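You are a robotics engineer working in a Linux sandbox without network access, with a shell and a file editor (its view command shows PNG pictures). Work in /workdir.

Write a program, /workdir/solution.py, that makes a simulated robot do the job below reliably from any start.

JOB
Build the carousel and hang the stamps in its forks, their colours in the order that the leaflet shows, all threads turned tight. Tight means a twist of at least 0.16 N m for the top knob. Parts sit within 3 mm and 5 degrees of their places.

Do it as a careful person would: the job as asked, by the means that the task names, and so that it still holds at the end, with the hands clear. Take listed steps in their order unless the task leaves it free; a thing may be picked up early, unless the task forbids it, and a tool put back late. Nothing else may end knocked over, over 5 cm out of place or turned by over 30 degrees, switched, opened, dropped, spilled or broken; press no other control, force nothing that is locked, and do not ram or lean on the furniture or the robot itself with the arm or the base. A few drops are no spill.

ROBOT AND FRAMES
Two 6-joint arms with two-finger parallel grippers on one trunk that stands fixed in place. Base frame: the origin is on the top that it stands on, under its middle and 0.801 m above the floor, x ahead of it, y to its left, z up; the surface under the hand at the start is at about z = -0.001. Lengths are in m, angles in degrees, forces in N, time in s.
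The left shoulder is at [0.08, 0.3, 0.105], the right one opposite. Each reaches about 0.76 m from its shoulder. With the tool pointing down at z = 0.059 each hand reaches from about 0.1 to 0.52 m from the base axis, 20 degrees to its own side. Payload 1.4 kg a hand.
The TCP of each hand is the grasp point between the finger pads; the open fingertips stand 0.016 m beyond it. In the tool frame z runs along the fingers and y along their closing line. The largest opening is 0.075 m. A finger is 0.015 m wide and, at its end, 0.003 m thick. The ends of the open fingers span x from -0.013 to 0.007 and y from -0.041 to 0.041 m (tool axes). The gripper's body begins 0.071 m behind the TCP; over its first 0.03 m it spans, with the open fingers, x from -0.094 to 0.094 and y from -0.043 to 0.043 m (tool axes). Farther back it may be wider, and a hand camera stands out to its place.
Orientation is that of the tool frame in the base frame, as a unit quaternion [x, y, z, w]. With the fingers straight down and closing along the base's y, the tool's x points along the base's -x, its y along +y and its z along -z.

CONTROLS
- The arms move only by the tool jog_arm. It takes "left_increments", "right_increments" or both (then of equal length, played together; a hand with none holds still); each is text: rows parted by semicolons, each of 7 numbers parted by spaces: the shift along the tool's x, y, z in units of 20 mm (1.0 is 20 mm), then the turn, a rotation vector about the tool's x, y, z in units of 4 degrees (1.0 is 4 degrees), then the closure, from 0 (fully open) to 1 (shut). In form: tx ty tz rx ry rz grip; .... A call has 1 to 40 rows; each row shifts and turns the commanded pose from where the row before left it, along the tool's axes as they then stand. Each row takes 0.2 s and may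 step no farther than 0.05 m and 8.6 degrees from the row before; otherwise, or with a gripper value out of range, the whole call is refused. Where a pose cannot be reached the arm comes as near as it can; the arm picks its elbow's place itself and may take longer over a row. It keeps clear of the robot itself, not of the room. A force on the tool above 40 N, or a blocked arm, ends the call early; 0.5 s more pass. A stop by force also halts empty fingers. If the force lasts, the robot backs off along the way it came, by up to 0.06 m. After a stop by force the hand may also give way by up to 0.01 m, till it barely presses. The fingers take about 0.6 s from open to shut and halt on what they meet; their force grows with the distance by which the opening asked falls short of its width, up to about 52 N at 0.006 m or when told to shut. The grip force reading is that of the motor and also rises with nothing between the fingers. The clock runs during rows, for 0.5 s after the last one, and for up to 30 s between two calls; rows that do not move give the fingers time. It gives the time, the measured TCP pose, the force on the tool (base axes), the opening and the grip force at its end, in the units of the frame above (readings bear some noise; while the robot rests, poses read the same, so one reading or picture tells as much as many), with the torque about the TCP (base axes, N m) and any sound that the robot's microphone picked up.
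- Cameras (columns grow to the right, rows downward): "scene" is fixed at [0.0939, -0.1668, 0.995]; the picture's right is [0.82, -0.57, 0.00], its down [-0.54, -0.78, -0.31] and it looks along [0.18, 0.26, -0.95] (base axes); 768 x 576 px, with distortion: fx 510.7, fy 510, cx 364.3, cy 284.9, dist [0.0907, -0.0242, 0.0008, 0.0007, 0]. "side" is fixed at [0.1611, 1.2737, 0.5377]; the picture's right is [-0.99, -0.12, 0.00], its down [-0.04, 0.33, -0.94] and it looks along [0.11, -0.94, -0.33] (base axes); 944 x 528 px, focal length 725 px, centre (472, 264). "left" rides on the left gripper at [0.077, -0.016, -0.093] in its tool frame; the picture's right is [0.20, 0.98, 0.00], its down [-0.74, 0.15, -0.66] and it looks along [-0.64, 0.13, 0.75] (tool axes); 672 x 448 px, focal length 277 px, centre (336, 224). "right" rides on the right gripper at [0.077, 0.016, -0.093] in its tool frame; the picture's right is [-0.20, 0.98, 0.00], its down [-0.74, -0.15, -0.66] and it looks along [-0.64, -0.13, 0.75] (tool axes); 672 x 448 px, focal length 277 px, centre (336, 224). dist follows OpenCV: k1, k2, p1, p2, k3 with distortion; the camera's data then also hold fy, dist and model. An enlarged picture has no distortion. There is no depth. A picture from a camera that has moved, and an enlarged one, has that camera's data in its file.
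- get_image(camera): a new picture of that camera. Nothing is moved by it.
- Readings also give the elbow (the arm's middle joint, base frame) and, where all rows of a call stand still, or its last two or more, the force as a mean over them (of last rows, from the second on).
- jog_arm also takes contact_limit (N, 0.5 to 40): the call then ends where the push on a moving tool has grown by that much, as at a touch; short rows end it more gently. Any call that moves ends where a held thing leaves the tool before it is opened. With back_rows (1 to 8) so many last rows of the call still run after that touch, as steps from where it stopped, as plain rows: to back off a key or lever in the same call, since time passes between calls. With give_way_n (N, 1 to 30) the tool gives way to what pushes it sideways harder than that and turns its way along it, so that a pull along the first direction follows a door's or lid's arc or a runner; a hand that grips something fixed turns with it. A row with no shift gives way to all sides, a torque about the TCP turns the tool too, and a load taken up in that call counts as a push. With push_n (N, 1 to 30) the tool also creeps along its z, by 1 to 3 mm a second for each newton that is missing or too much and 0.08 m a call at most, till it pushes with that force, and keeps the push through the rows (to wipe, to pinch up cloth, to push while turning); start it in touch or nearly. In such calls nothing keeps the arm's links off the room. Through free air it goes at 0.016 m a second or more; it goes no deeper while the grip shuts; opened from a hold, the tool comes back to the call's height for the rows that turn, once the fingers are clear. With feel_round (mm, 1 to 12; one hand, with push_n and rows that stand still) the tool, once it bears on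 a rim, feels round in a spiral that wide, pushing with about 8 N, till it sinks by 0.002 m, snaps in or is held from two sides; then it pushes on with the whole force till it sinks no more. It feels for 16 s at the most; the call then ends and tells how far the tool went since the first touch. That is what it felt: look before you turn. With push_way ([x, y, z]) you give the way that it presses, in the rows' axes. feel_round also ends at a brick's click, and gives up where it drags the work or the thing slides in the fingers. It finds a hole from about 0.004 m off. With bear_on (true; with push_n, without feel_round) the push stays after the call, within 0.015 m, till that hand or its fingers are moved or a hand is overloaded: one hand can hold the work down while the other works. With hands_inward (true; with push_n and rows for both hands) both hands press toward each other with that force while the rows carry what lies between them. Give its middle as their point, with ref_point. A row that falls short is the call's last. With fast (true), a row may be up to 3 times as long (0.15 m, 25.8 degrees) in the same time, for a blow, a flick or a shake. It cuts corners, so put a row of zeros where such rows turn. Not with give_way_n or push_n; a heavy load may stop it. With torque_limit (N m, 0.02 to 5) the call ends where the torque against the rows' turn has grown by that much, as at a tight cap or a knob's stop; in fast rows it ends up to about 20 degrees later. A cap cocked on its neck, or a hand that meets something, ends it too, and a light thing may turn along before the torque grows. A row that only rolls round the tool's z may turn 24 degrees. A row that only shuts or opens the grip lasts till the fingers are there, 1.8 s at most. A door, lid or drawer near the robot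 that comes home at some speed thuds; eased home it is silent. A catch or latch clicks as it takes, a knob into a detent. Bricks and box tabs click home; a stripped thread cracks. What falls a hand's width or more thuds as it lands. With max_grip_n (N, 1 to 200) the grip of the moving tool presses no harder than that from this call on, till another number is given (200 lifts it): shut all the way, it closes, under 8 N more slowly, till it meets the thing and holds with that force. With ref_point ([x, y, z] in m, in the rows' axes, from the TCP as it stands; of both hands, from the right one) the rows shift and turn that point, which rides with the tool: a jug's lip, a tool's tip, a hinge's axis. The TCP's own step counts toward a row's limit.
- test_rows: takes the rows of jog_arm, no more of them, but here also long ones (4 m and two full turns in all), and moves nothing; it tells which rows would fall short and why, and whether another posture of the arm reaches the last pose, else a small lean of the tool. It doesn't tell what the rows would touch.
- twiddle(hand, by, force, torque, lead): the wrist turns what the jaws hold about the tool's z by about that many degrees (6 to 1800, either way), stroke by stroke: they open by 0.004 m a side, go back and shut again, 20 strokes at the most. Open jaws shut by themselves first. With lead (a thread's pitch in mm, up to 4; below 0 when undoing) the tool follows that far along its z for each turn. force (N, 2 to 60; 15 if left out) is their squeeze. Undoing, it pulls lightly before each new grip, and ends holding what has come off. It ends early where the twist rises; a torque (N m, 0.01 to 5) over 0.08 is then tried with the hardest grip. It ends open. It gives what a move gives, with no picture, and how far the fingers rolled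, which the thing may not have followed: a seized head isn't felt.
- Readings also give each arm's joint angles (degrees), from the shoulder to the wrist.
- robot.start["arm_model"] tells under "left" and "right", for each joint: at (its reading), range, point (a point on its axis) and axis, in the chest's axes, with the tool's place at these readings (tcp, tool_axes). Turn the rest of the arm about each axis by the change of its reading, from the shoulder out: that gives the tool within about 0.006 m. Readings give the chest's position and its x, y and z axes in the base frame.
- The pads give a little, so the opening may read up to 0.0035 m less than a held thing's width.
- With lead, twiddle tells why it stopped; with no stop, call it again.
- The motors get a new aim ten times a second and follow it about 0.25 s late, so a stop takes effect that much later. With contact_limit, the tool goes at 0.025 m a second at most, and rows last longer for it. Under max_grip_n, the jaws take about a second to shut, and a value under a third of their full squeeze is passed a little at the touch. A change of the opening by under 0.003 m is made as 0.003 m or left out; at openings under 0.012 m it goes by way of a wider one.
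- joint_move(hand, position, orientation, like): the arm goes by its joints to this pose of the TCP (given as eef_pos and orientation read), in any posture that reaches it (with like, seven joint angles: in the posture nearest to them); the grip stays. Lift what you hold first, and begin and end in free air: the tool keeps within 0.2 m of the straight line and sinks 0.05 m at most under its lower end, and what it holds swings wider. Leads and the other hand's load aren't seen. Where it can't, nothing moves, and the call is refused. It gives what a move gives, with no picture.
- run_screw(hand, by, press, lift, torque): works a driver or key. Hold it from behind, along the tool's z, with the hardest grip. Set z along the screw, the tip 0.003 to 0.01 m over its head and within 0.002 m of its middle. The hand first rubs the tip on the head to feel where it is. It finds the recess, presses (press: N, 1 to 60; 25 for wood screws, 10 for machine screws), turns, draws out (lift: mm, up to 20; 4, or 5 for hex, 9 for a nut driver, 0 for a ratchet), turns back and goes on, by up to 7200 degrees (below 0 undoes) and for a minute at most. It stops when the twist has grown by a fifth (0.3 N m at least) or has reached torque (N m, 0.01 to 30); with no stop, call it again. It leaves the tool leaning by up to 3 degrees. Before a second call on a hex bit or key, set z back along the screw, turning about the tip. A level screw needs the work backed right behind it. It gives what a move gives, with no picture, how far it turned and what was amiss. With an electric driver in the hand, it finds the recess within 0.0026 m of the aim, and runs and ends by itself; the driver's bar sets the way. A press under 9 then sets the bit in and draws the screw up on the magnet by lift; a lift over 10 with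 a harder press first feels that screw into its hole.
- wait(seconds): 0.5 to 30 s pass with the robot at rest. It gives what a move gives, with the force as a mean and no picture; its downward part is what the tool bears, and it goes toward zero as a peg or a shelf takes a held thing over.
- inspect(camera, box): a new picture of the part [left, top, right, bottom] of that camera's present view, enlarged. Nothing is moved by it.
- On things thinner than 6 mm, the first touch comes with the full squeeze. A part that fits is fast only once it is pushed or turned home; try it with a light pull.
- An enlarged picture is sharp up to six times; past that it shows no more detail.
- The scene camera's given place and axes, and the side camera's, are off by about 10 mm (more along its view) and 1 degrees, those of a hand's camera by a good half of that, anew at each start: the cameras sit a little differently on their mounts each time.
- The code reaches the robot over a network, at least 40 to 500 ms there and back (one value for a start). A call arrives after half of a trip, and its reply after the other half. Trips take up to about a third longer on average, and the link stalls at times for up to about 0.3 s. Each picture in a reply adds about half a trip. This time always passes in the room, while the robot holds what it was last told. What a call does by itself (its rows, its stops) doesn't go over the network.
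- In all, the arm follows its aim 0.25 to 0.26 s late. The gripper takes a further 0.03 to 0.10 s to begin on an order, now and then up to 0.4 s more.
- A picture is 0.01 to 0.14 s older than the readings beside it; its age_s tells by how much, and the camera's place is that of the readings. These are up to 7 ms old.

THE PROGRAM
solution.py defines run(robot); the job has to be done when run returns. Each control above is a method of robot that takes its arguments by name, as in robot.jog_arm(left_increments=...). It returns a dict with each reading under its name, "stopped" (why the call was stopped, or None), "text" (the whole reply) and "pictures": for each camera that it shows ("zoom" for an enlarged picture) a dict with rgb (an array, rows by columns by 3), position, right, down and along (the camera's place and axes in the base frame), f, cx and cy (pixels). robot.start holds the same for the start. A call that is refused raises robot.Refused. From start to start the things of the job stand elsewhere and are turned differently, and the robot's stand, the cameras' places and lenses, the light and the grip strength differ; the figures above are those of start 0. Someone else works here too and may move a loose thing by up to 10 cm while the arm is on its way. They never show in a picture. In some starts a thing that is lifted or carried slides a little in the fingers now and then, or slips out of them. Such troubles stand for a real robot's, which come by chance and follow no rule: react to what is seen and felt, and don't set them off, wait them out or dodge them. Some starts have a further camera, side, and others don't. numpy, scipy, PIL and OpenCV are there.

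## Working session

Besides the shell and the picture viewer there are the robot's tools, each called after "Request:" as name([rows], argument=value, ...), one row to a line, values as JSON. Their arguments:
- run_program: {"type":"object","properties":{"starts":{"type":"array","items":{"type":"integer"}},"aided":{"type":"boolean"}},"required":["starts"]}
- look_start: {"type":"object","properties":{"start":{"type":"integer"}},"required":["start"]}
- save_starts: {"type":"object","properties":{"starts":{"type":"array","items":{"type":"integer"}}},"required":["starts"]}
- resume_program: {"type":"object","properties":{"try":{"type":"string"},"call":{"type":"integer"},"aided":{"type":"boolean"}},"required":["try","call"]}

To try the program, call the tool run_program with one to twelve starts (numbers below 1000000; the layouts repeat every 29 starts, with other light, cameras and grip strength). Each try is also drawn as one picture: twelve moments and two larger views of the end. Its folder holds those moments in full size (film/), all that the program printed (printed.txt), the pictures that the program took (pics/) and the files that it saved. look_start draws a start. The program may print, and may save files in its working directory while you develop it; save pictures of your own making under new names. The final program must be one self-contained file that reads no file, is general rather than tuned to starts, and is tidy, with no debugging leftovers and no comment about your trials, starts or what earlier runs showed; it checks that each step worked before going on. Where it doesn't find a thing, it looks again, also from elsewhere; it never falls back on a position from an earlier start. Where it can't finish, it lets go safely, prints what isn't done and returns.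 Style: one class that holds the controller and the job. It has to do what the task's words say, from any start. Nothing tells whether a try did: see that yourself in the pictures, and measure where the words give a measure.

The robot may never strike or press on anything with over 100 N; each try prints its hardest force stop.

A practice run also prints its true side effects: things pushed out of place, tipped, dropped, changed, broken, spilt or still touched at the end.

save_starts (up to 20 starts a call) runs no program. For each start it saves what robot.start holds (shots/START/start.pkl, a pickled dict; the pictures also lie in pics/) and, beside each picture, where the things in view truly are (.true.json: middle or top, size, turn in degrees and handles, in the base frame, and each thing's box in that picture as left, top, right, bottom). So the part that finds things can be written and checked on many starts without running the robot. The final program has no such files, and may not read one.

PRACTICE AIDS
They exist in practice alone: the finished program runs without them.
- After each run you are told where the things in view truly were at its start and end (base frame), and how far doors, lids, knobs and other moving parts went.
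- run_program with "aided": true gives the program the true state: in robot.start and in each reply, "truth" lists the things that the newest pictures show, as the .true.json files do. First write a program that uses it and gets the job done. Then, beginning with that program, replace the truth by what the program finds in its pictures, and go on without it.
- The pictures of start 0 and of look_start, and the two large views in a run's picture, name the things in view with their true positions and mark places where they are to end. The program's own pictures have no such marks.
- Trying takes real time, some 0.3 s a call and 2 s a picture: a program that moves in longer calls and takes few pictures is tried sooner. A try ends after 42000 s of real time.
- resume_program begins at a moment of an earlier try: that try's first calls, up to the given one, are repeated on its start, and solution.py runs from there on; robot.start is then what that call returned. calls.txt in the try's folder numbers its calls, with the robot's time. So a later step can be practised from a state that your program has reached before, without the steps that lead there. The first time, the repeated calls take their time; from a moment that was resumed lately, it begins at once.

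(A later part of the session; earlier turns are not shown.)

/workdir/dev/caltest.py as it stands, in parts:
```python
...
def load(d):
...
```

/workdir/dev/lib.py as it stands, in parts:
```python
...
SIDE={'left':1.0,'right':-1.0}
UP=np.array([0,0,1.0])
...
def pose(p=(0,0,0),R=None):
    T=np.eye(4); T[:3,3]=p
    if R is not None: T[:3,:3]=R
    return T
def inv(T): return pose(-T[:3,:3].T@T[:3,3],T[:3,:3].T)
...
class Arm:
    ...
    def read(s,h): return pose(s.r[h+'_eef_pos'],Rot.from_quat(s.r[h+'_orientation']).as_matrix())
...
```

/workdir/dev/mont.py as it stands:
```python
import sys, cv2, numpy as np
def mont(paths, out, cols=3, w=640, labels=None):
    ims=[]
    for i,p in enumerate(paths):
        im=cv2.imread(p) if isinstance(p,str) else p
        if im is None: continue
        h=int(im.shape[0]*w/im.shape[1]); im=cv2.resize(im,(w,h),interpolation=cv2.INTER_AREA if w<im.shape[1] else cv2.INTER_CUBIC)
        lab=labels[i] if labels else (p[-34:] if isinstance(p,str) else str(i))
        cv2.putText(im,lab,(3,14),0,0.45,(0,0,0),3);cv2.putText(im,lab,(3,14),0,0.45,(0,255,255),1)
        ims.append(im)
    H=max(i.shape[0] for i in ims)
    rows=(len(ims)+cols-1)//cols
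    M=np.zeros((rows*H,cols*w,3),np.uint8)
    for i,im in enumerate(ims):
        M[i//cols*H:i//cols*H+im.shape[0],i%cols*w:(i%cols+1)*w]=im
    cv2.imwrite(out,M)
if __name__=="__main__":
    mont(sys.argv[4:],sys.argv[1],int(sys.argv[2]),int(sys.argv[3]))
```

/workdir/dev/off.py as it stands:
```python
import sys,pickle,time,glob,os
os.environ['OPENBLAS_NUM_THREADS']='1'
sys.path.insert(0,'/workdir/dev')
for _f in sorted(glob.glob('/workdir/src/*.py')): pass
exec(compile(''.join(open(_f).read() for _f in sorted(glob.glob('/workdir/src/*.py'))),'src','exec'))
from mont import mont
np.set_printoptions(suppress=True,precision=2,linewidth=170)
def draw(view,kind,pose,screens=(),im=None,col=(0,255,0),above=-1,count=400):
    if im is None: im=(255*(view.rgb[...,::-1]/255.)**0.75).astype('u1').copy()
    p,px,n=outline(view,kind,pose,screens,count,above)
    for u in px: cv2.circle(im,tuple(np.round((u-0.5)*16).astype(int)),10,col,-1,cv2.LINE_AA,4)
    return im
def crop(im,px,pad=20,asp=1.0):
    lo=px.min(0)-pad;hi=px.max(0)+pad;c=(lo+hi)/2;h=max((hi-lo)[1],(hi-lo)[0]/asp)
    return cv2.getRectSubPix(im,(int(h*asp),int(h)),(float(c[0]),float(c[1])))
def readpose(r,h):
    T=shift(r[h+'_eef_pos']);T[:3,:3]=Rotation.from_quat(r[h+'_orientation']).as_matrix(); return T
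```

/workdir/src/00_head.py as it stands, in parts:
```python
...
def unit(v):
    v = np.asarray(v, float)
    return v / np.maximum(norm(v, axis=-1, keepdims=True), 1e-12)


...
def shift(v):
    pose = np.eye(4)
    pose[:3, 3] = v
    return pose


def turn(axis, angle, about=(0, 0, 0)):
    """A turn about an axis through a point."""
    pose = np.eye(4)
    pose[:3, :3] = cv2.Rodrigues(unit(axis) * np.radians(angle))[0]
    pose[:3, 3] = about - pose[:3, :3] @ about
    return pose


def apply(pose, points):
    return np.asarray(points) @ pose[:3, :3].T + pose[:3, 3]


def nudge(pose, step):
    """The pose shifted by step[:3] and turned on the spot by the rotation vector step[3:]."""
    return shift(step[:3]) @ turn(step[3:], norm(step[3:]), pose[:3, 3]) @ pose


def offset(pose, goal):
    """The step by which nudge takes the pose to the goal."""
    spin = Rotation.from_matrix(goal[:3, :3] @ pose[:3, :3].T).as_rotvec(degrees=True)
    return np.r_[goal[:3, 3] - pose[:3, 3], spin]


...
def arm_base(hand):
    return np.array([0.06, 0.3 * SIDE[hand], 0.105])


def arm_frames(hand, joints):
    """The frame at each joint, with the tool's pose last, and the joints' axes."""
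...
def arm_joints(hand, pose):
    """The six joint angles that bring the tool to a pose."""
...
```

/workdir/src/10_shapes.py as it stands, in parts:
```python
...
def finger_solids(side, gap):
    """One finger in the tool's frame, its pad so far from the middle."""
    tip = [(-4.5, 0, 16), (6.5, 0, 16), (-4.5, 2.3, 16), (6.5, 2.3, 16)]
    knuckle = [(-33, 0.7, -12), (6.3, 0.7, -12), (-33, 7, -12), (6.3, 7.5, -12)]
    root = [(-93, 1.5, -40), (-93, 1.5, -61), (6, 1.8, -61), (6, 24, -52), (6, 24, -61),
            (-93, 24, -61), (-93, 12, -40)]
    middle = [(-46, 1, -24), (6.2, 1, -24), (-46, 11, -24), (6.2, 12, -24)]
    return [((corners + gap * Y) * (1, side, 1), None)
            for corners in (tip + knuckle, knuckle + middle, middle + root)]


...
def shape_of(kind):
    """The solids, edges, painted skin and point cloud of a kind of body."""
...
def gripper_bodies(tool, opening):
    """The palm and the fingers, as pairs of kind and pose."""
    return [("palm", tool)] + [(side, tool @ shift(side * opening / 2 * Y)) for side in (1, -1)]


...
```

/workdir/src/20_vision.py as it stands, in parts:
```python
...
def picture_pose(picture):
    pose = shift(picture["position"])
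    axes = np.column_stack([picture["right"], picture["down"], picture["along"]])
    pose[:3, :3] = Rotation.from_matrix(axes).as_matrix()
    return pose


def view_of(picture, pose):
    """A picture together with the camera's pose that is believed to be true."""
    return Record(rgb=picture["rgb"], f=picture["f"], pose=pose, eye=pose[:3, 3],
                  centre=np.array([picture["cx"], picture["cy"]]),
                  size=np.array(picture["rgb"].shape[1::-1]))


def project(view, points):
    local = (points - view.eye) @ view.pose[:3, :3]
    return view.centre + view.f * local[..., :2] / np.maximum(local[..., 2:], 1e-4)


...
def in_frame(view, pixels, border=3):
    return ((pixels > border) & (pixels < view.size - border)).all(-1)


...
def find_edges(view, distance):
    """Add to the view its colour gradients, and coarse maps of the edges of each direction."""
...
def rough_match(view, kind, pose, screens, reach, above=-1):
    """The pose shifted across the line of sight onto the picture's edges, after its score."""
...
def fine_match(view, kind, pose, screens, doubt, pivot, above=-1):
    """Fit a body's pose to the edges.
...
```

```bash
cd /workdir && python3 - <<'E'
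s=open('/workdir/src/10_shapes.py').read()
a=s.index("    tip = [(-4.5");b=s.index("    return [((corners + gap")
s=s[:a]+'''    tip = [(-4, 0, 13.7), (6.9, 0, 13.7), (-4, 2.2, 13.7), (6.9, 2.2, 13.7)]
    knuckle = [(-32.6, 0.7, -14.3), (6.7, 0.7, -14.3), (-32.6, 7, -14.3), (6.7, 7.5, -14.3)]
    middle = [(-46, 1, -26), (6.6, 1, -26), (-46, 11, -26), (6.6, 12, -26)]
    root = [(-93, 1.5, -42), (-93, 12, -42), (-93, 1.5, -62), (-93, 24, -62),
            (6.4, 1.8, -62), (6.4, 24, -54), (6.4, 24, -62)]
'''+s[b:]
open('/workdir/src/10_shapes.py','w').write(s)
E
cat >> dev/off.py <<'E'
def kind_of_truth(t):
    return {'carousel foot':'foot','spacer tube':'tube','top knob':'knob','large wheel':'large wheel','small wheel':'small wheel'}.get(t['name']) or (('large stamp' if sorted(t['size'])[1]>0.034 else 'small stamp') if t['name']=='office stamp' else None)
def truth_pose(t): return shift([*t['centre'][:2],t['foot_top_z'][0]])@turn(UP,t['yaw'])
E
cat > /tmp/a.py <<'E'
exec(open('/workdir/dev/off.py').read())
L=pickle.load(open('runs/006_start0/log.pkl','rb'));_,E,_=pickle.load(open('runs/004_start0/cal.pkl','rb'))
tr=pickle.load(open('runs/004_start0/log.pkl','rb'))[0]['truth']
I=[]
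for i,kinds in ((13,['foot']),(15,['large stamp','small stamp']),(18,['large stamp','small stamp']),(20,['foot']),(22,['knob','foot']),(23,['tube','large wheel']),(24,['large wheel']),(27,['small wheel']),(28,['small wheel'])):
    l=L[i];h=l['cam'];M=inv(readpose(l['r'],h))@picture_pose(l['pic'])
    tool=arm_frames(h,arm_joints(h,readpose(l['r'],h))+E[h][6:])[0][-1]
    v=find_edges(view_of(l['pic'],tool@nudge(M,E[h][:6])),0.15);im=None
    for t in tr:
        k=kind_of_truth(t)
        if k in kinds:
            scr=gripper_bodies(tool,l['r'][h+'_width'])+[(kind_of_truth(u),truth_pose(u)) for u in tr if u is not t and kind_of_truth(u)]
            P=truth_pose(t);t0=time.time();sc,Q=rough_match(v,k,P,scr,0.025 if k=='knob' else 0.008)
            if sc==0: continue
            m=fine_match(v,k,Q,scr,[.004]*3+[.5,.5,3],shape_of(k).middle)
            print(i,k,round(sc,2),round(m.score,2),offset(P,m.pose)*[1000,1000,1000,1,1,1],round(time.time()-t0,3));im=draw(v,k,m.pose,scr,im,col=(255,0,255))
    if im is not None: I.append(im)
mont(I,'dev/m1.png',3,660)
E
python3 /tmp/a.py
```

```text
13 foot 0.77 0.77 [-4.19  6.71 -3.46 -0.57  0.37 -0.06] 0.283
15 large stamp 0.71 0.27 [-8.28  1.99 -4.46 -0.03  0.07 -0.47] 0.025
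15 large stamp 0.54 0.31 [-1.33 -1.79  6.03 -0.11 -0.01  1.44] 0.023
15 large stamp 0.6 0.33 [ 3.61 -2.04  5.96  0.1   0.28 -0.63] 0.022
15 large stamp 0.59 0.22 [ 6.93 -1.57 -1.75 -0.16 -0.01  1.64] 0.022
15 large stamp 0.56 0.21 [ 4.99 -2.04  1.97  0.04  0.09  2.08] 0.021
15 small stamp 0.52 0.13 [-5.65  0.59 -3.49 -0.03  0.06  0.5 ] 0.024
15 small stamp 0.75 0 [-5.49  3.94 -5.55  0.    0.    0.  ] 0.004
18 large stamp 0.83 0 [-1.35  0.85 -4.4   0.    0.    0.  ] 0.005
18 large stamp 0.59 0.37 [-2.1   2.15  7.08  0.01  0.05 -0.1 ] 0.023
18 large stamp 0.55 0.4 [ 0.93 -1.89  2.67 -0.55 -0.32 -0.67] 0.021
18 large stamp 0.68 0.45 [-1.76 -1.36 -1.5  -0.13 -0.28 -1.63] 0.023
18 small stamp 0.42 0.25 [ 6.59 -5.57 -5.13  0.11  0.17 -1.11] 0.024
20 foot 0.65 0.46 [-4.8   9.24 -2.78  0.33  0.39  0.12] 0.026
22 foot 0.75 0.39 [-1.77  2.17 -5.86 -0.04  0.36 -0.13] 0.026
22 knob 0.75 0.69 [-14.04 -15.49  -3.59   0.25   0.33  -0.14] 0.027
23 tube 0.8 0.76 [-2.28  4.21 -0.54  0.08  0.79  0.34] 0.021
23 large wheel 0.67 0.59 [-3.46  8.93 -3.93 -0.    0.04  1.72] 0.028
24 large wheel 0.62 0.37 [-3.91  7.87 -2.71 -0.1  -0.09  0.77] 0.028
27 small wheel 0.58 0.54 [ 2.21  9.06 -3.01  0.03  0.09  1.48] 0.027
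28 small wheel 0.62 0.7 [ 2.73  9.08 -3.41  0.1   0.34  1.6 ] 0.027
```

View /workdir/dev/m1.png

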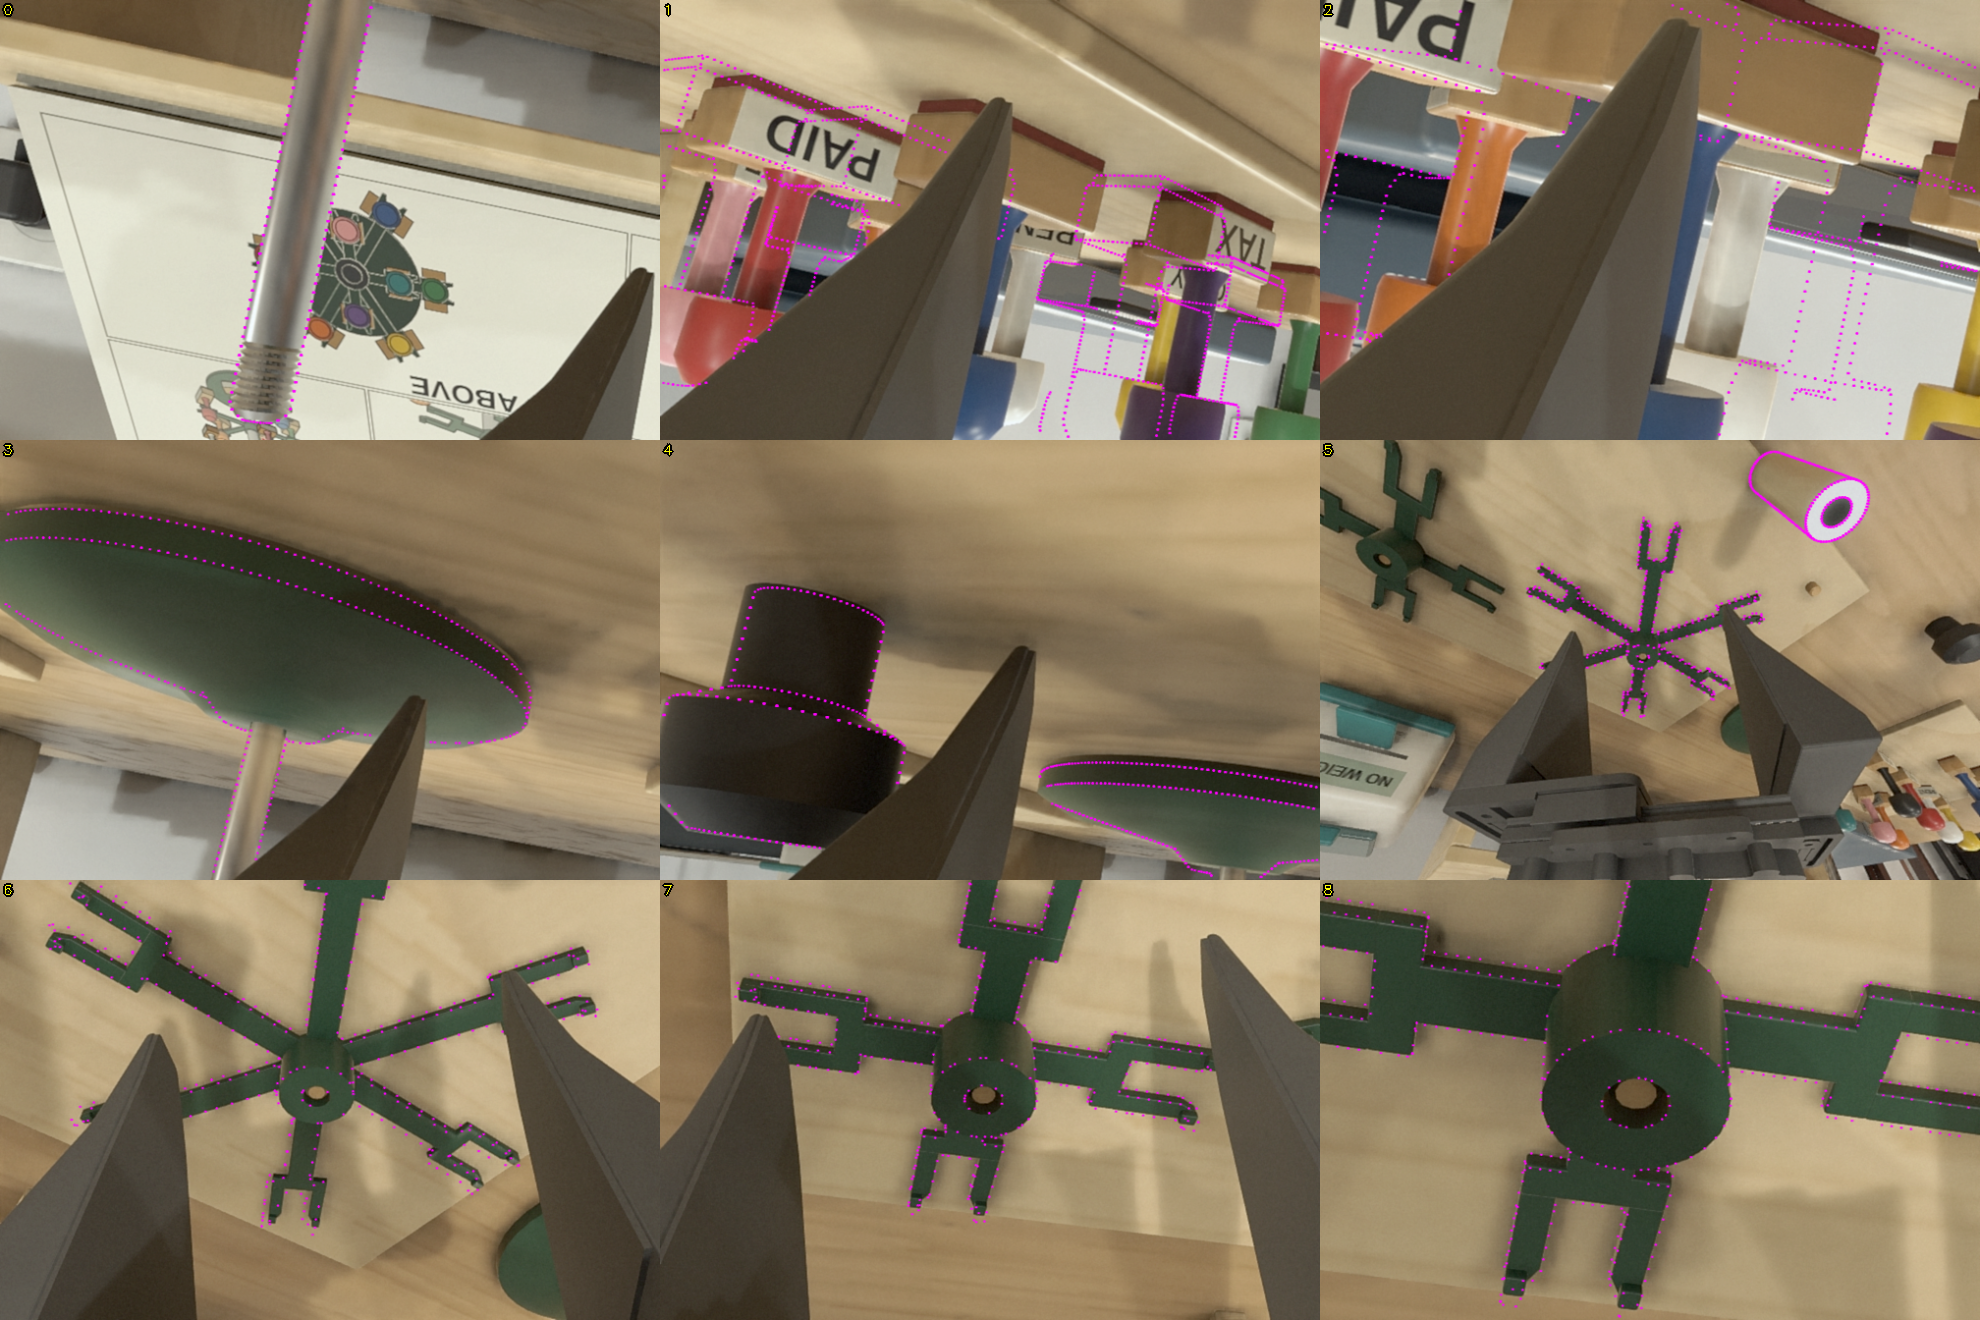

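```bash
cd /workdir && cat > /tmp/a.py <<'E'
exec(open('/workdir/dev/off.py').read())
for st in (0,1,12):
    L=pickle.load(open(f'runs/004_start{st}/log.pkl','rb'));W,E,_=pickle.load(open(f'runs/004_start{st}/cal.pkl','rb'))
    tr=L[0]['truth']
    L=[l for l in L if l['cam'] in SIDE and l['box'] is None or (l['cam']=='scene' and l['box'] is not None)]
    R={}
    for l,P in zip(L,W):
        v=find_edges(view_of(l['pic'],P),0.3 if l['cam'] in SIDE else 1.1)
        for n,t in enumerate(tr):
            k=kind_of_truth(t)
            if not k or not in_frame(v,project(v,np.array(t['centre'])),40): continue
            P=truth_pose(t);sc,Q=rough_match(v,k,P,(),0.02)
            if sc==0: continue
            m=fine_match(v,k,Q,(),[.006]*3+[.5,.5,3],shape_of(k).middle)
            if m.score>0.55: R.setdefault((n,k,l['cam']),[]).append((offset(P@shift(shape_of(k).middle),m.pose@shift(shape_of(k).middle)),m.weight))
    for key in sorted(R):
        if len(R[key])>2 or key[2]=='scene' and 'wheel' in key[1]: print(st,key,len(R[key]),np.median([r[0] for r in R[key]],0)*[1000,1000,1000,1,1,1],tr[key[0]]['centre'])
E
python3 /tmp/a.py
```

```text
0 (0, 'foot', 'left') 12 [-5.27  9.76 -4.75 -0.06  0.31 -0.04] [0.381, 0.091, 0.102]
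0 (0, 'foot', 'right') 6 [-6.73 10.79 -2.22  0.05  0.62  0.01] [0.381, 0.091, 0.102]
0 (0, 'foot', 'scene') 3 [-6.99 10.13 -2.85  0.28  0.67 -0.03] [0.381, 0.091, 0.102]
0 (1, 'tube', 'left') 6 [-0.71  1.92 -2.9   0.02  0.44  0.05] [0.21, -0.082, 0.041]
0 (2, 'large wheel', 'left') 7 [-1.09  5.71 -7.68 -0.06  0.12  1.94] [0.338, -0.091, 0.016]
0 (2, 'large wheel', 'right') 6 [-2.39  8.5  -2.87  0.01  0.15  1.64] [0.338, -0.091, 0.016]
0 (2, 'large wheel', 'scene') 3 [-2.99  9.33 -1.22  0.02  0.11  1.84] [0.338, -0.091, 0.016]
0 (3, 'large stamp', 'left') 3 [-14.58  10.27  -4.73   0.02   0.12   0.64] [0.386, 0.31, 0.041]
0 (7, 'large stamp', 'left') 3 [-14.21   9.05  -4.76  -0.07  -0.06   1.52] [0.338, 0.337, 0.041]
0 (8, 'large stamp', 'left') 6 [-9.85 10.05 -7.66 -0.04 -0.08  0.57] [0.372, 0.239, 0.041]
0 (9, 'tube', 'left') 8 [ 3.4   4.43 -2.04 -0.02  0.35  0.07] [0.229, -0.22, 0.041]
0 (9, 'tube', 'right') 3 [ 3.01  5.48 -1.77  0.01  0.72  0.21] [0.229, -0.22, 0.041]
0 (10, 'small wheel', 'right') 3 [ 3.24  8.61 -1.73 -0.03  0.06  1.69] [0.337, -0.251, 0.016]
0 (10, 'small wheel', 'scene') 2 [ 2.35 10.13  0.78 -0.04  0.08  1.89] [0.337, -0.251, 0.016]
0 (12, 'small stamp', 'left') 3 [-18.01   8.74  -1.62  -0.06  -0.35   1.17] [0.333, 0.393, 0.041]
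0 (13, 'small stamp', 'right') 3 [-15.43   6.16  -1.92   0.01   0.09  -0.16] [0.435, 0.223, 0.041]
0 (15, 'knob', 'left') 4 [-8.97  3.01 -6.05  0.05  0.05  0.07] [0.231, 0.126, 0.015]
0 (15, 'knob', 'right') 5 [-9.44 11.02 -4.99 -0.06  0.12 -0.06] [0.231, 0.126, 0.015]
1 (0, 'foot', 'left') 9 [-3.03  1.56 -3.41 -0.02  0.44 -0.02] [0.384, 0.1, 0.102]
1 (0, 'foot', 'right') 10 [-4.28  4.24 -1.72  0.12  0.41  0.  ] [0.384, 0.1, 0.102]
1 (0, 'foot', 'scene') 3 [-4.87  2.63 -7.39 -0.17 -0.03 -0.05] [0.384, 0.1, 0.102]
1 (1, 'tube', 'right') 3 [-4.27  4.06 -1.54 -0.16  0.51  0.06] [0.169, -0.141, 0.033]
1 (2, 'large wheel', 'left') 5 [-4.4   0.64 -5.4  -0.02  0.15 -0.02] [0.339, -0.07, 0.016]
1 (2, 'large wheel', 'right') 9 [-5.    3.83 -3.68  0.04  0.23 -0.42] [0.339, -0.07, 0.016]
1 (2, 'large wheel', 'scene') 3 [-5.1   3.02 -4.68 -0.03  0.12 -0.28] [0.339, -0.07, 0.016]
1 (3, 'large stamp', 'left') 3 [-3.94  1.51 -4.68  0.05 -0.23  0.03] [0.382, 0.331, 0.041]
1 (4, 'large stamp', 'left') 3 [-3.88  4.22 -6.68  0.34  0.11 -0.19] [0.454, 0.364, 0.041]
1 (6, 'large stamp', 'left') 5 [-5.61  3.54 -3.88  0.13  0.3  -0.87] [0.329, 0.468, 0.041]
1 (7, 'large stamp', 'left') 3 [-5.02  0.77 -1.86  0.16 -0.18 -0.22] [0.315, 0.343, 0.041]
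1 (8, 'large stamp', 'left') 6 [-3.31  0.9  -4.42 -0.07 -0.06 -0.08] [0.369, 0.26, 0.041]
1 (9, 'tube', 'left') 3 [-4.16  1.03 -2.22 -0.01  0.3  -0.05] [0.261, -0.187, 0.041]
1 (9, 'tube', 'right') 7 [-3.58  3.45 -2.28  0.04  0.52  0.  ] [0.261, -0.187, 0.041]
1 (10, 'small wheel', 'right') 8 [-4.8   4.13 -3.68  0.01  0.06 -0.45] [0.34, -0.23, 0.016]
1 (10, 'small wheel', 'scene') 2 [-4.96  4.07 -3.74  0.05  0.09 -0.25] [0.34, -0.23, 0.016]
1 (13, 'small stamp', 'right') 3 [-4.9   5.04 -3.87  0.02  0.1   0.45] [0.436, 0.215, 0.041]
1 (13, 'small stamp', 'scene') 3 [-6.44  1.89  0.17 -0.05  0.25 -0.1 ] [0.436, 0.215, 0.041]
1 (15, 'knob', 'right') 7 [-5.41  7.95 -4.26 -0.05  0.08 -0.1 ] [0.245, 0.138, 0.015]
12 (0, 'foot', 'left') 9 [-0.33  3.97  1.5  -0.11  0.46  0.03] [0.355, 0.105, 0.096]
12 (0, 'foot', 'right') 10 [-0.87  2.88  1.79  0.06  0.38  0.02] [0.355, 0.105, 0.096]
12 (0, 'foot', 'scene') 4 [-1.01  2.57  3.66  0.37  0.28 -0.05] [0.355, 0.105, 0.096]
12 (1, 'tube', 'right') 7 [-1.28  1.05  0.97 -0.04  0.01 -0.11] [0.196, 0.149, 0.027]
12 (2, 'large wheel', 'right') 9 [0.59 2.71 0.08 0.   0.16 0.7 ] [0.309, -0.094, 0.01]
12 (2, 'large wheel', 'scene') 4 [ 0.57  3.1   2.75  0.03 -0.01  0.74] [0.309, -0.094, 0.01]
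12 (3, 'large stamp', 'left') 3 [-3.78  4.86  1.74  0.13  0.12 -0.14] [0.37, 0.325, 0.035]
12 (3, 'large stamp', 'right') 6 [-2.8  -0.13 -0.08 -0.    0.07  0.15] [0.37, 0.325, 0.035]
12 (3, 'large stamp', 'scene') 4 [-1.69  6.29 -1.49  0.51  0.05  0.48] [0.37, 0.325, 0.035]
12 (4, 'large stamp', 'left') 4 [-2.45  4.98 -1.88 -0.09 -0.1   0.25] [0.419, 0.369, 0.035]
12 (5, 'large stamp', 'left') 6 [-3.47  5.18 -1.84 -0.14 -0.14  0.7 ] [0.381, 0.463, 0.035]
12 (8, 'large stamp', 'left') 3 [-2.54  3.89  0.36 -0.1   0.09  0.29] [0.33, 0.237, 0.035]
12 (8, 'large stamp', 'right') 3 [-3.    1.48 -0.42  0.01  0.06 -0.1 ] [0.33, 0.237, 0.035]
12 (8, 'large stamp', 'scene') 3 [-2.31  3.66  2.09  0.23 -0.14  1.37] [0.33, 0.237, 0.035]
12 (10, 'small wheel', 'right') 6 [ 1.9   2.09  0.2  -0.01  0.06  0.97] [0.312, -0.28, 0.01]
12 (10, 'small wheel', 'scene') 2 [ 1.81  2.5   1.79 -0.02  0.03  0.95] [0.312, -0.28, 0.01]
12 (11, 'small stamp', 'left') 5 [-5.68  4.32  1.55 -0.06 -0.12  0.88] [0.43, 0.44, 0.035]
12 (13, 'small stamp', 'right') 9 [-2.06  4.23 -0.57  0.02 -0.02  0.61] [0.421, 0.197, 0.035]
12 (15, 'knob', 'right') 3 [ 0.76  1.51  1.54 -0.15  0.02 -0.14] [0.145, -0.094, 0.01]
```

```bash
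cd /workdir && tail -12 dev/sfm.py | cut -c1-260; cat dev/fiterr.py | cut -c1-220 | head -20
```

```text
        dv=np.c_[T[:,:3,3]-T0[:,:3,3],Rot.from_matrix(T[:,:3,:3]@T0[:,:3,:3].transpose(0,2,1)).as_rotvec()].ravel()
        dc=-np.linalg.solve(H+np.diag(pw),g.ravel()+pw*dv).reshape(nc,6)
        X-=np.einsum('nij,nj->ni',V,gx+np.einsum('nkij,nki->nj',Wm,dc[ci]))
        T[:,:3,3]+=dc[:,:3];T[:,:3,:3]=Rot.from_rotvec(dc[:,3:]).as_matrix()@T[:,:3,:3]
    good=e<1
    print(d,len(X),good.mean(),np.median(e))
    cnt=np.bincount(ci[good].ravel(),minlength=nc)
    out=[dict(cam=l['cam'],r=l['r'],T0=T0[c],T=T[c],n=cnt[c]) for l,c in zip(L,cid)]
    pickle.dump((out,X[good]),open(d+'/sfm.pkl','wb'))
OFF=0.25
if __name__=='__main__':
    for d in sys.argv[1:]: run(d)
import sys; sys.path.insert(0,'/workdir/dev')
from lib import *
from scipy.optimize import least_squares
np.set_printoptions(suppress=True,precision=2,linewidth=170)
def axes(h,q):
    s=SIDE[h]; T=pose([0.06,0.3*s,0.105]); A=[]
    def rot(T,ax,d):
        A.append((T[:3,3].copy(),T[:3,:3]@np.array(ax,float))); return T@pose(R=turn(ax,d))
    T=rot(T,[0,0,1],-s*q[0])@pose([0.02,0,0])
    T=rot(T,[0,1,0],q[1])@pose([0,0,0.264])
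    T=rot(T,[0,1,0],q[2])@pose([-0.06,0,0.245])
    T=rot(T,[0,1,0],q[3])@pose([0,0,0.0741])
    T=rot(T,[-1,0,0],s*(q[4]-90))
    T=rot(T,[0,0,1],-s*q[5])@pose([0.044,0,0.1663])
    return T,np.array([a[0] for a in A]),np.array([a[1] for a in A])
def about(p,a,d): R=turn(a,d); return pose(p-R@p,R)
def small(x): return pose(x[:3]/1000,Rot.from_rotvec(np.radians(x[3:6])).as_matrix())
for d in sys.argv[1:]:
    out,X=pickle.load(open(d+'/sfm.pkl','rb'))
    for h in SIDE:
```

```bash
cd /workdir && cat > dev/align.py <<'E'
exec(open('/workdir/dev/off.py').read())
from scipy.optimize import least_squares
for st in (0,1,12):
    L=pickle.load(open(f'runs/004_start{st}/log.pkl','rb'));out,_=pickle.load(open(f'runs/004_start{st}/sfm.pkl','rb'))
    tr=L[0]['truth']
    L=[l for l in L if l['cam'] in SIDE and l['box'] is None or (l['cam']=='scene' and l['box'] is not None)]
    assert len(L)==len(out)
    W=[o['T'].copy() for o in out]
    for reach in (0.03,0.006):
        R=[]
        for l,P,o in zip(L,W,out):
            if o['n']<60: continue
            v=find_edges(view_of(l['pic'],P),0.3 if l['cam'] in SIDE else 1.1)
            for n,t in enumerate(tr):
                k=kind_of_truth(t)
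                if not k or not in_frame(v,project(v,np.array(t['centre'])),40): continue
                P=truth_pose(t);sc,Q=rough_match(v,k,P,(),reach)
                if sc==0: continue
                c=shape_of(k).middle;m=fine_match(v,k,Q,(),[.01]*3+[1,1,3],c)
                if m.score>0.6:
                    C=inv(m.weight+np.diag([1e3]*3+[1,1,.1]))[:3,:3]+np.eye(3)*0.0005**2
                    r=unit(apply(P,c)-v.eye);C=C+np.outer(r,r)*0.01**2
                    R.append((apply(P,c),apply(m.pose,c),np.linalg.cholesky(inv(C)).T))
        A,B,Wt=[np.array(x) for x in zip(*R)]
        f=lambda x:np.einsum('nij,nj->ni',Wt,apply(nudge(np.eye(4),x[:6]),B*(1+x[6]))-A).ravel()
        s=least_squares(f,np.zeros(7),loss='soft_l1');s=least_squares(f,s.x,loss='cauchy');x=s.x
        print(st,len(R),x*[1e3,1e3,1e3,1,1,1,100],np.median(np.abs(s.fun)))
        for w in W: w[:3,3]*=1+x[6]; w[:]=nudge(np.eye(4),x[:6])@w
    pickle.dump([dict(cam=o['cam'],T=w,T0=o['T0'],n=o['n'],r=o['r']) for o,w in zip(out,W)],open(f'runs/004_start{st}/true.pkl','wb'))
E
python3 dev/align.py
cat > dev/regress.py <<'E'
exec(open('/workdir/dev/off.py').read())
from scipy.optimize import least_squares
def taus(h,q):
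    F,A=arm_frames(h,q);P=F[:,:3,3]
    Ms=[(1.0,(P[1]+P[2])/2,1),(0.9,(P[2]+P[3])/2,2),(0.45,P[3]*.5+P[4]*.5,3),(0.35,P[4],4),(0.7,apply(F[-1],[-0.04,0,-0.09]),5)]
    return np.array([sum(A[j]@np.cross(c-P[j],[0,0,-9.8*m]) for m,c,k in Ms if k>=j) for j in range(6)])
for st in (0,1,12):
  D=pickle.load(open(f'runs/004_start{st}/true.pkl','rb'))
  for h in SIDE:
    O=[o for o in D if o['cam']==h];M=inv(readpose(O[0]['r'],h))@O[0]['T0']
    for i,o in enumerate(O): o['q']=arm_joints(h,o['T0']@inv(M));o['tau']=taus(h,o['q']);o['dir']=np.sign(o['q']-O[i-1]['q']) if i else np.zeros(6)
    O=[o for o in O if o['n']>100];B=shift(arm_base(h))
    def res(x):
        return np.array([offset(nudge(B,x[12:18]*U)@inv(B)@arm_frames(h,o['q']+x[6:12]+x[18:24]*o['tau']+x[24:30]*o['dir']+x[30:36]*np.radians(o['q']-[0,0,90,50,90,0]))[0][-1]@nudge(M,x[:6]*U),o['T'])/U for o in O])
    U=np.array([.001]*3+[1]*3)
    for name,ex in (('plain',[]),('base',[12,13,14,15,16]),('flex',[19,20,21,22]),('base+flex',[12,13,14,15,16,19,20,21,22]),('gain',list(range(30,36))),('all',list(range(12,17))+list(range(19,23))+list(range(24,36)))):
        act=list(range(12))+ex;sg=np.r_[[8]*3,[.7]*3,[3]*6,[8]*3,[1]*3,[1]*18][act]
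        def full(y): x=np.zeros(36);x[act]=y;return x
        s=least_squares(lambda y:np.r_[(res(full(y))/[.7,.7,.7,.15,.15,.15]).ravel(),y/sg],np.zeros(len(act)),loss='soft_l1');x=full(s.x)
        print(st,h,len(O),name,'cost %.0f'%s.cost,np.sqrt((res(x)**2).mean(0)),'o',x[6:12],x[ex] if name!='all' else '')
    print('      ',x[12:17],x[19:23],x[24:30],x[30:])
E
python3 dev/regress.py
```

```text
0 73 [-4.96 -4.87  0.45 -0.87  0.25 -0.21  0.43] 0.48923411527237437
0 76 [ 0.04  0.06  0.13 -0.03  0.04 -0.01 -0.01] 0.4013692382080709
1 76 [ 6.45 -0.49 -5.09 -0.03 -0.07 -0.31 -0.28] 0.40260914611050946
1 75 [-0.16  0.07  0.1   0.01  0.02  0.    0.04] 0.40425865376571446
12 65 [-2.1   7.82  2.4  -0.1   0.22 -0.73  0.19] 0.5227533355970467
12 69 [-0.1   0.04 -0.2  -0.07  0.    0.    0.03] 0.44295492414475207
0 left 21 plain cost 314 [2.64 3.79 4.84 0.93 0.6  0.24] o [-0.01  1.31 -0.55  2.87  1.49  1.77] []
0 left 21 base cost 119 [0.6  0.6  5.   0.43 0.59 0.27] o [0.21 1.03 0.15 3.4  1.27 2.12] [12.57  0.13 -6.3  -0.46 -1.54]
0 left 21 flex cost 302 [2.67 3.59 4.9  0.85 0.53 0.25] o [-0.19  1.34 -4.7   2.99  1.39  1.63] [-0.    0.71  0.45 -1.38]
0 left 21 base+flex cost 113 [0.59 0.57 5.03 0.38 0.59 0.24] o [ 0.23  1.16 -0.32  3.49  1.24  2.14] [12.68  0.13 -5.39 -0.51 -1.58 -0.01  0.08  0.21  2.01]
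0 left 21 gain cost 275 [2.74 1.99 4.79 0.88 0.56 0.38] o [ 0.3   1.52 -0.81  2.79  1.41  1.56] [-0.93 -0.27 -0.1  -0.52  0.32 -0.59]
0 left 21 all cost 97 [0.51 0.61 5.02 0.36 0.59 0.12] o [ 0.31  0.87 -0.84  3.04  1.22  2.08] 
       [11.71  0.37 -4.83 -0.52 -1.61] [0.08 0.22 0.29 0.19] [-0.06 -0.05 -0.02  0.08 -0.08 -0.1 ] [-0.24 -0.57 -0.1   0.08 -0.66 -0.07]
0 right 23 plain cost 166 [1.24 2.99 1.66 0.34 0.26 0.21] o [ 0.31 -1.46  2.53 -2.72  0.53 -1.33] []
0 right 23 base cost 62 [0.69 0.91 0.92 0.12 0.19 0.21] o [ 0.25  0.6   0.27 -1.8   0.62 -1.4 ] [-6.93  0.21  0.31  0.16 -0.9 ]
0 right 23 flex cost 161 [1.3  2.99 1.36 0.34 0.26 0.22] o [ 0.33 -1.94  3.69 -2.9   0.56 -1.31] [ 0.09 -0.19  0.04 -0.5 ]
0 right 23 base+flex cost 61 [0.68 0.92 0.86 0.11 0.21 0.2 ] o [ 0.24  0.57 -0.33 -1.78  0.61 -1.41] [-6.83  0.24  0.62  0.16 -0.96  0.02  0.12  0.07  0.49]
0 right 23 gain cost 145 [0.83 2.3  1.5  0.34 0.22 0.32] o [ 0.28 -1.57  2.47 -2.98  0.55 -1.32] [ 0.75  0.42 -0.1   0.65  0.75 -0.17]
0 right 23 all cost 54 [0.76 0.87 0.74 0.12 0.19 0.16] o [ 0.21  0.6  -1.4  -2.05  0.56 -1.4 ] 
       [-6.9  -0.01  0.68  0.1  -0.94] [ 0.01  0.33  0.29 -0.07] [-0.1  -0.02  0.    0.06 -0.05 -0.07] [ 0.07  0.1  -0.02  0.35 -0.22  0.02]
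1 left 21 plain cost 137 [0.92 1.52 1.81 0.54 0.25 0.21] o [-0.    0.31  0.44  0.19 -0.01 -0.43] []
1 left 21 base cost 60 [0.53 0.81 1.41 0.11 0.18 0.21] o [-0.15  0.46  0.94  0.42 -0.07 -0.54] [ 5.09 -1.33 -2.1  -0.2  -1.01]
1 left 21 flex cost 132 [0.9  1.44 1.79 0.53 0.25 0.22] o [-0.04  0.36 -1.56  0.03  0.02 -0.46] [-0.01  0.34  0.71 -0.33]
1 left 21 base+flex cost 52 [0.58 0.77 1.37 0.09 0.14 0.19] o [-0.16  0.2   0.94  0.22 -0.11 -0.57] [ 5.24 -1.3  -0.57 -0.21 -1.08  0.05  0.03  0.4   1.5 ]
1 left 21 gain cost 133 [0.87 1.33 1.81 0.52 0.25 0.24] o [-0.02  0.4   0.08  0.63 -0.01 -0.48] [-0.1  -0.1   0.01 -0.64  0.23 -0.13]
1 left 21 all cost 46 [0.56 0.68 1.37 0.09 0.15 0.13] o [-0.19  0.03  0.67  0.46 -0.12 -0.6 ] 
       [ 5.97 -1.35 -0.61 -0.21 -1.07] [0.05 0.07 0.28 0.14] [-0.05 -0.    0.   -0.02 -0.07 -0.1 ] [ 0.23 -0.03 -0.11 -0.04 -0.35  0.05]
1 right 20 plain cost 75 [1.08 1.16 0.84 0.28 0.18 0.18] o [-0.97  0.21 -0.01  0.46 -1.8   1.45] []
1 right 20 base cost 44 [0.42 0.82 0.93 0.15 0.15 0.15] o [-0.56  0.22 -0.35  1.11 -2.04  1.89] [ 2.78 -3.91 -3.64 -0.23 -0.42]
1 right 20 flex cost 72 [1.1  1.11 0.91 0.26 0.15 0.17] o [-0.92  0.02 -2.14  0.73 -1.77  1.49] [ 0.03  0.4  -0.28  0.54]
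1 right 20 base+flex cost 38 [0.38 0.81 0.92 0.1  0.13 0.14] o [-0.55  0.17 -2.45  1.56 -2.04  1.89] [ 2.85 -3.89 -3.99 -0.19 -0.51  0.03  0.35 -0.18  1.32]
1 right 20 gain cost 70 [1.15 0.98 0.94 0.28 0.16 0.15] o [-0.91  0.29 -0.35  0.86 -1.82  1.4 ] [-0.16  0.29  0.29 -0.36 -0.33 -0.1 ]
1 right 20 all cost 33 [0.35 0.76 0.71 0.09 0.13 0.12] o [-0.55  0.57 -2.32  2.05 -2.06  1.84] 
       [ 2.82 -3.9  -4.89 -0.18 -0.53] [-0.04  0.3  -0.44  0.22] [-0.06 -0.02  0.02  0.05 -0.02 -0.04] [-0.05  0.29 -0.31 -0.77 -0.5  -0.05]
12 left 12 plain cost 37 [0.65 1.29 0.94 0.25 0.14 0.13] o [-0.02  0.35 -0.01  0.8  -0.7  -3.43] []
12 left 12 base cost 21 [0.32 0.7  0.74 0.1  0.14 0.14] o [-0.38  0.6   0.3   1.1  -0.8  -3.74] [ 4.52 -2.53 -2.96 -0.12 -0.91]
12 left 12 flex cost 34 [0.54 1.27 0.92 0.25 0.11 0.12] o [-0.08  0.35 -0.11  0.35 -0.55 -3.47] [-0.    0.01  0.75 -0.05]
12 left 12 base+flex cost 18 [0.33 0.7  0.7  0.05 0.1  0.13] o [-0.39  0.38  0.38  0.71 -0.87 -3.74] [ 4.97 -2.   -1.74 -0.09 -1.08  0.04  0.03  0.56  1.25]
12 left 12 gain cost 36 [0.66 1.22 0.93 0.25 0.14 0.11] o [-0.03  0.25  0.2   0.64 -0.75 -3.29] [-0.06 -0.   -0.04  0.1  -0.08  0.25]
12 left 12 all cost 14 [0.34 0.61 0.65 0.04 0.1  0.1 ] o [-0.48  0.04  0.66  0.78 -0.95 -3.64] 
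       [ 5.33 -1.54 -2.12  0.03 -1.07] [ 0.09 -0.03  0.66  0.16] [ 0.04 -0.01  0.03 -0.01 -0.09 -0.03] [-0.05 -0.11  0.13  0.08 -0.25  0.25]
12 right 12 plain cost 52 [0.88 1.17 1.69 0.22 0.27 0.2 ] o [-0.17 -0.58  0.78 -0.69 -0.31  1.34] []
12 right 12 base cost 45 [0.84 1.28 1.31 0.16 0.25 0.2 ] o [-0.03 -0.75 -0.09 -0.11 -0.24  1.44] [-2.12 -0.56 -2.13 -0.11  0.62]
12 right 12 flex cost 41 [0.84 1.27 1.46 0.11 0.19 0.21] o [-0.07 -1.08  1.07 -0.49 -0.2   1.42] [ 0.11 -0.11  0.66  2.16]
12 right 12 base+flex cost 39 [0.84 1.29 1.35 0.1  0.18 0.2 ] o [-0.11 -1.23  0.94 -0.6  -0.22  1.39] [-0.93  0.19  0.71 -0.12  0.32  0.1  -0.09  0.67  1.55]
12 right 12 gain cost 44 [0.84 1.27 1.55 0.16 0.22 0.21] o [-0.1  -0.59  0.58 -0.08 -0.11  1.43] [ 0.1   0.58 -0.16 -0.47 -1.   -0.04]
12 right 12 all cost 37 [0.8  1.19 1.28 0.1  0.19 0.22] o [-0.18 -1.23  1.04 -0.63 -0.19  1.38] 
       [-0.84  0.48  0.97 -0.06  0.32] [ 0.11 -0.13  0.79  0.4 ] [-0.05 -0.   -0.02  0.01 -0.04 -0.03] [ 0.14  0.09  0.26  0.18 -0.51 -0.03]
```

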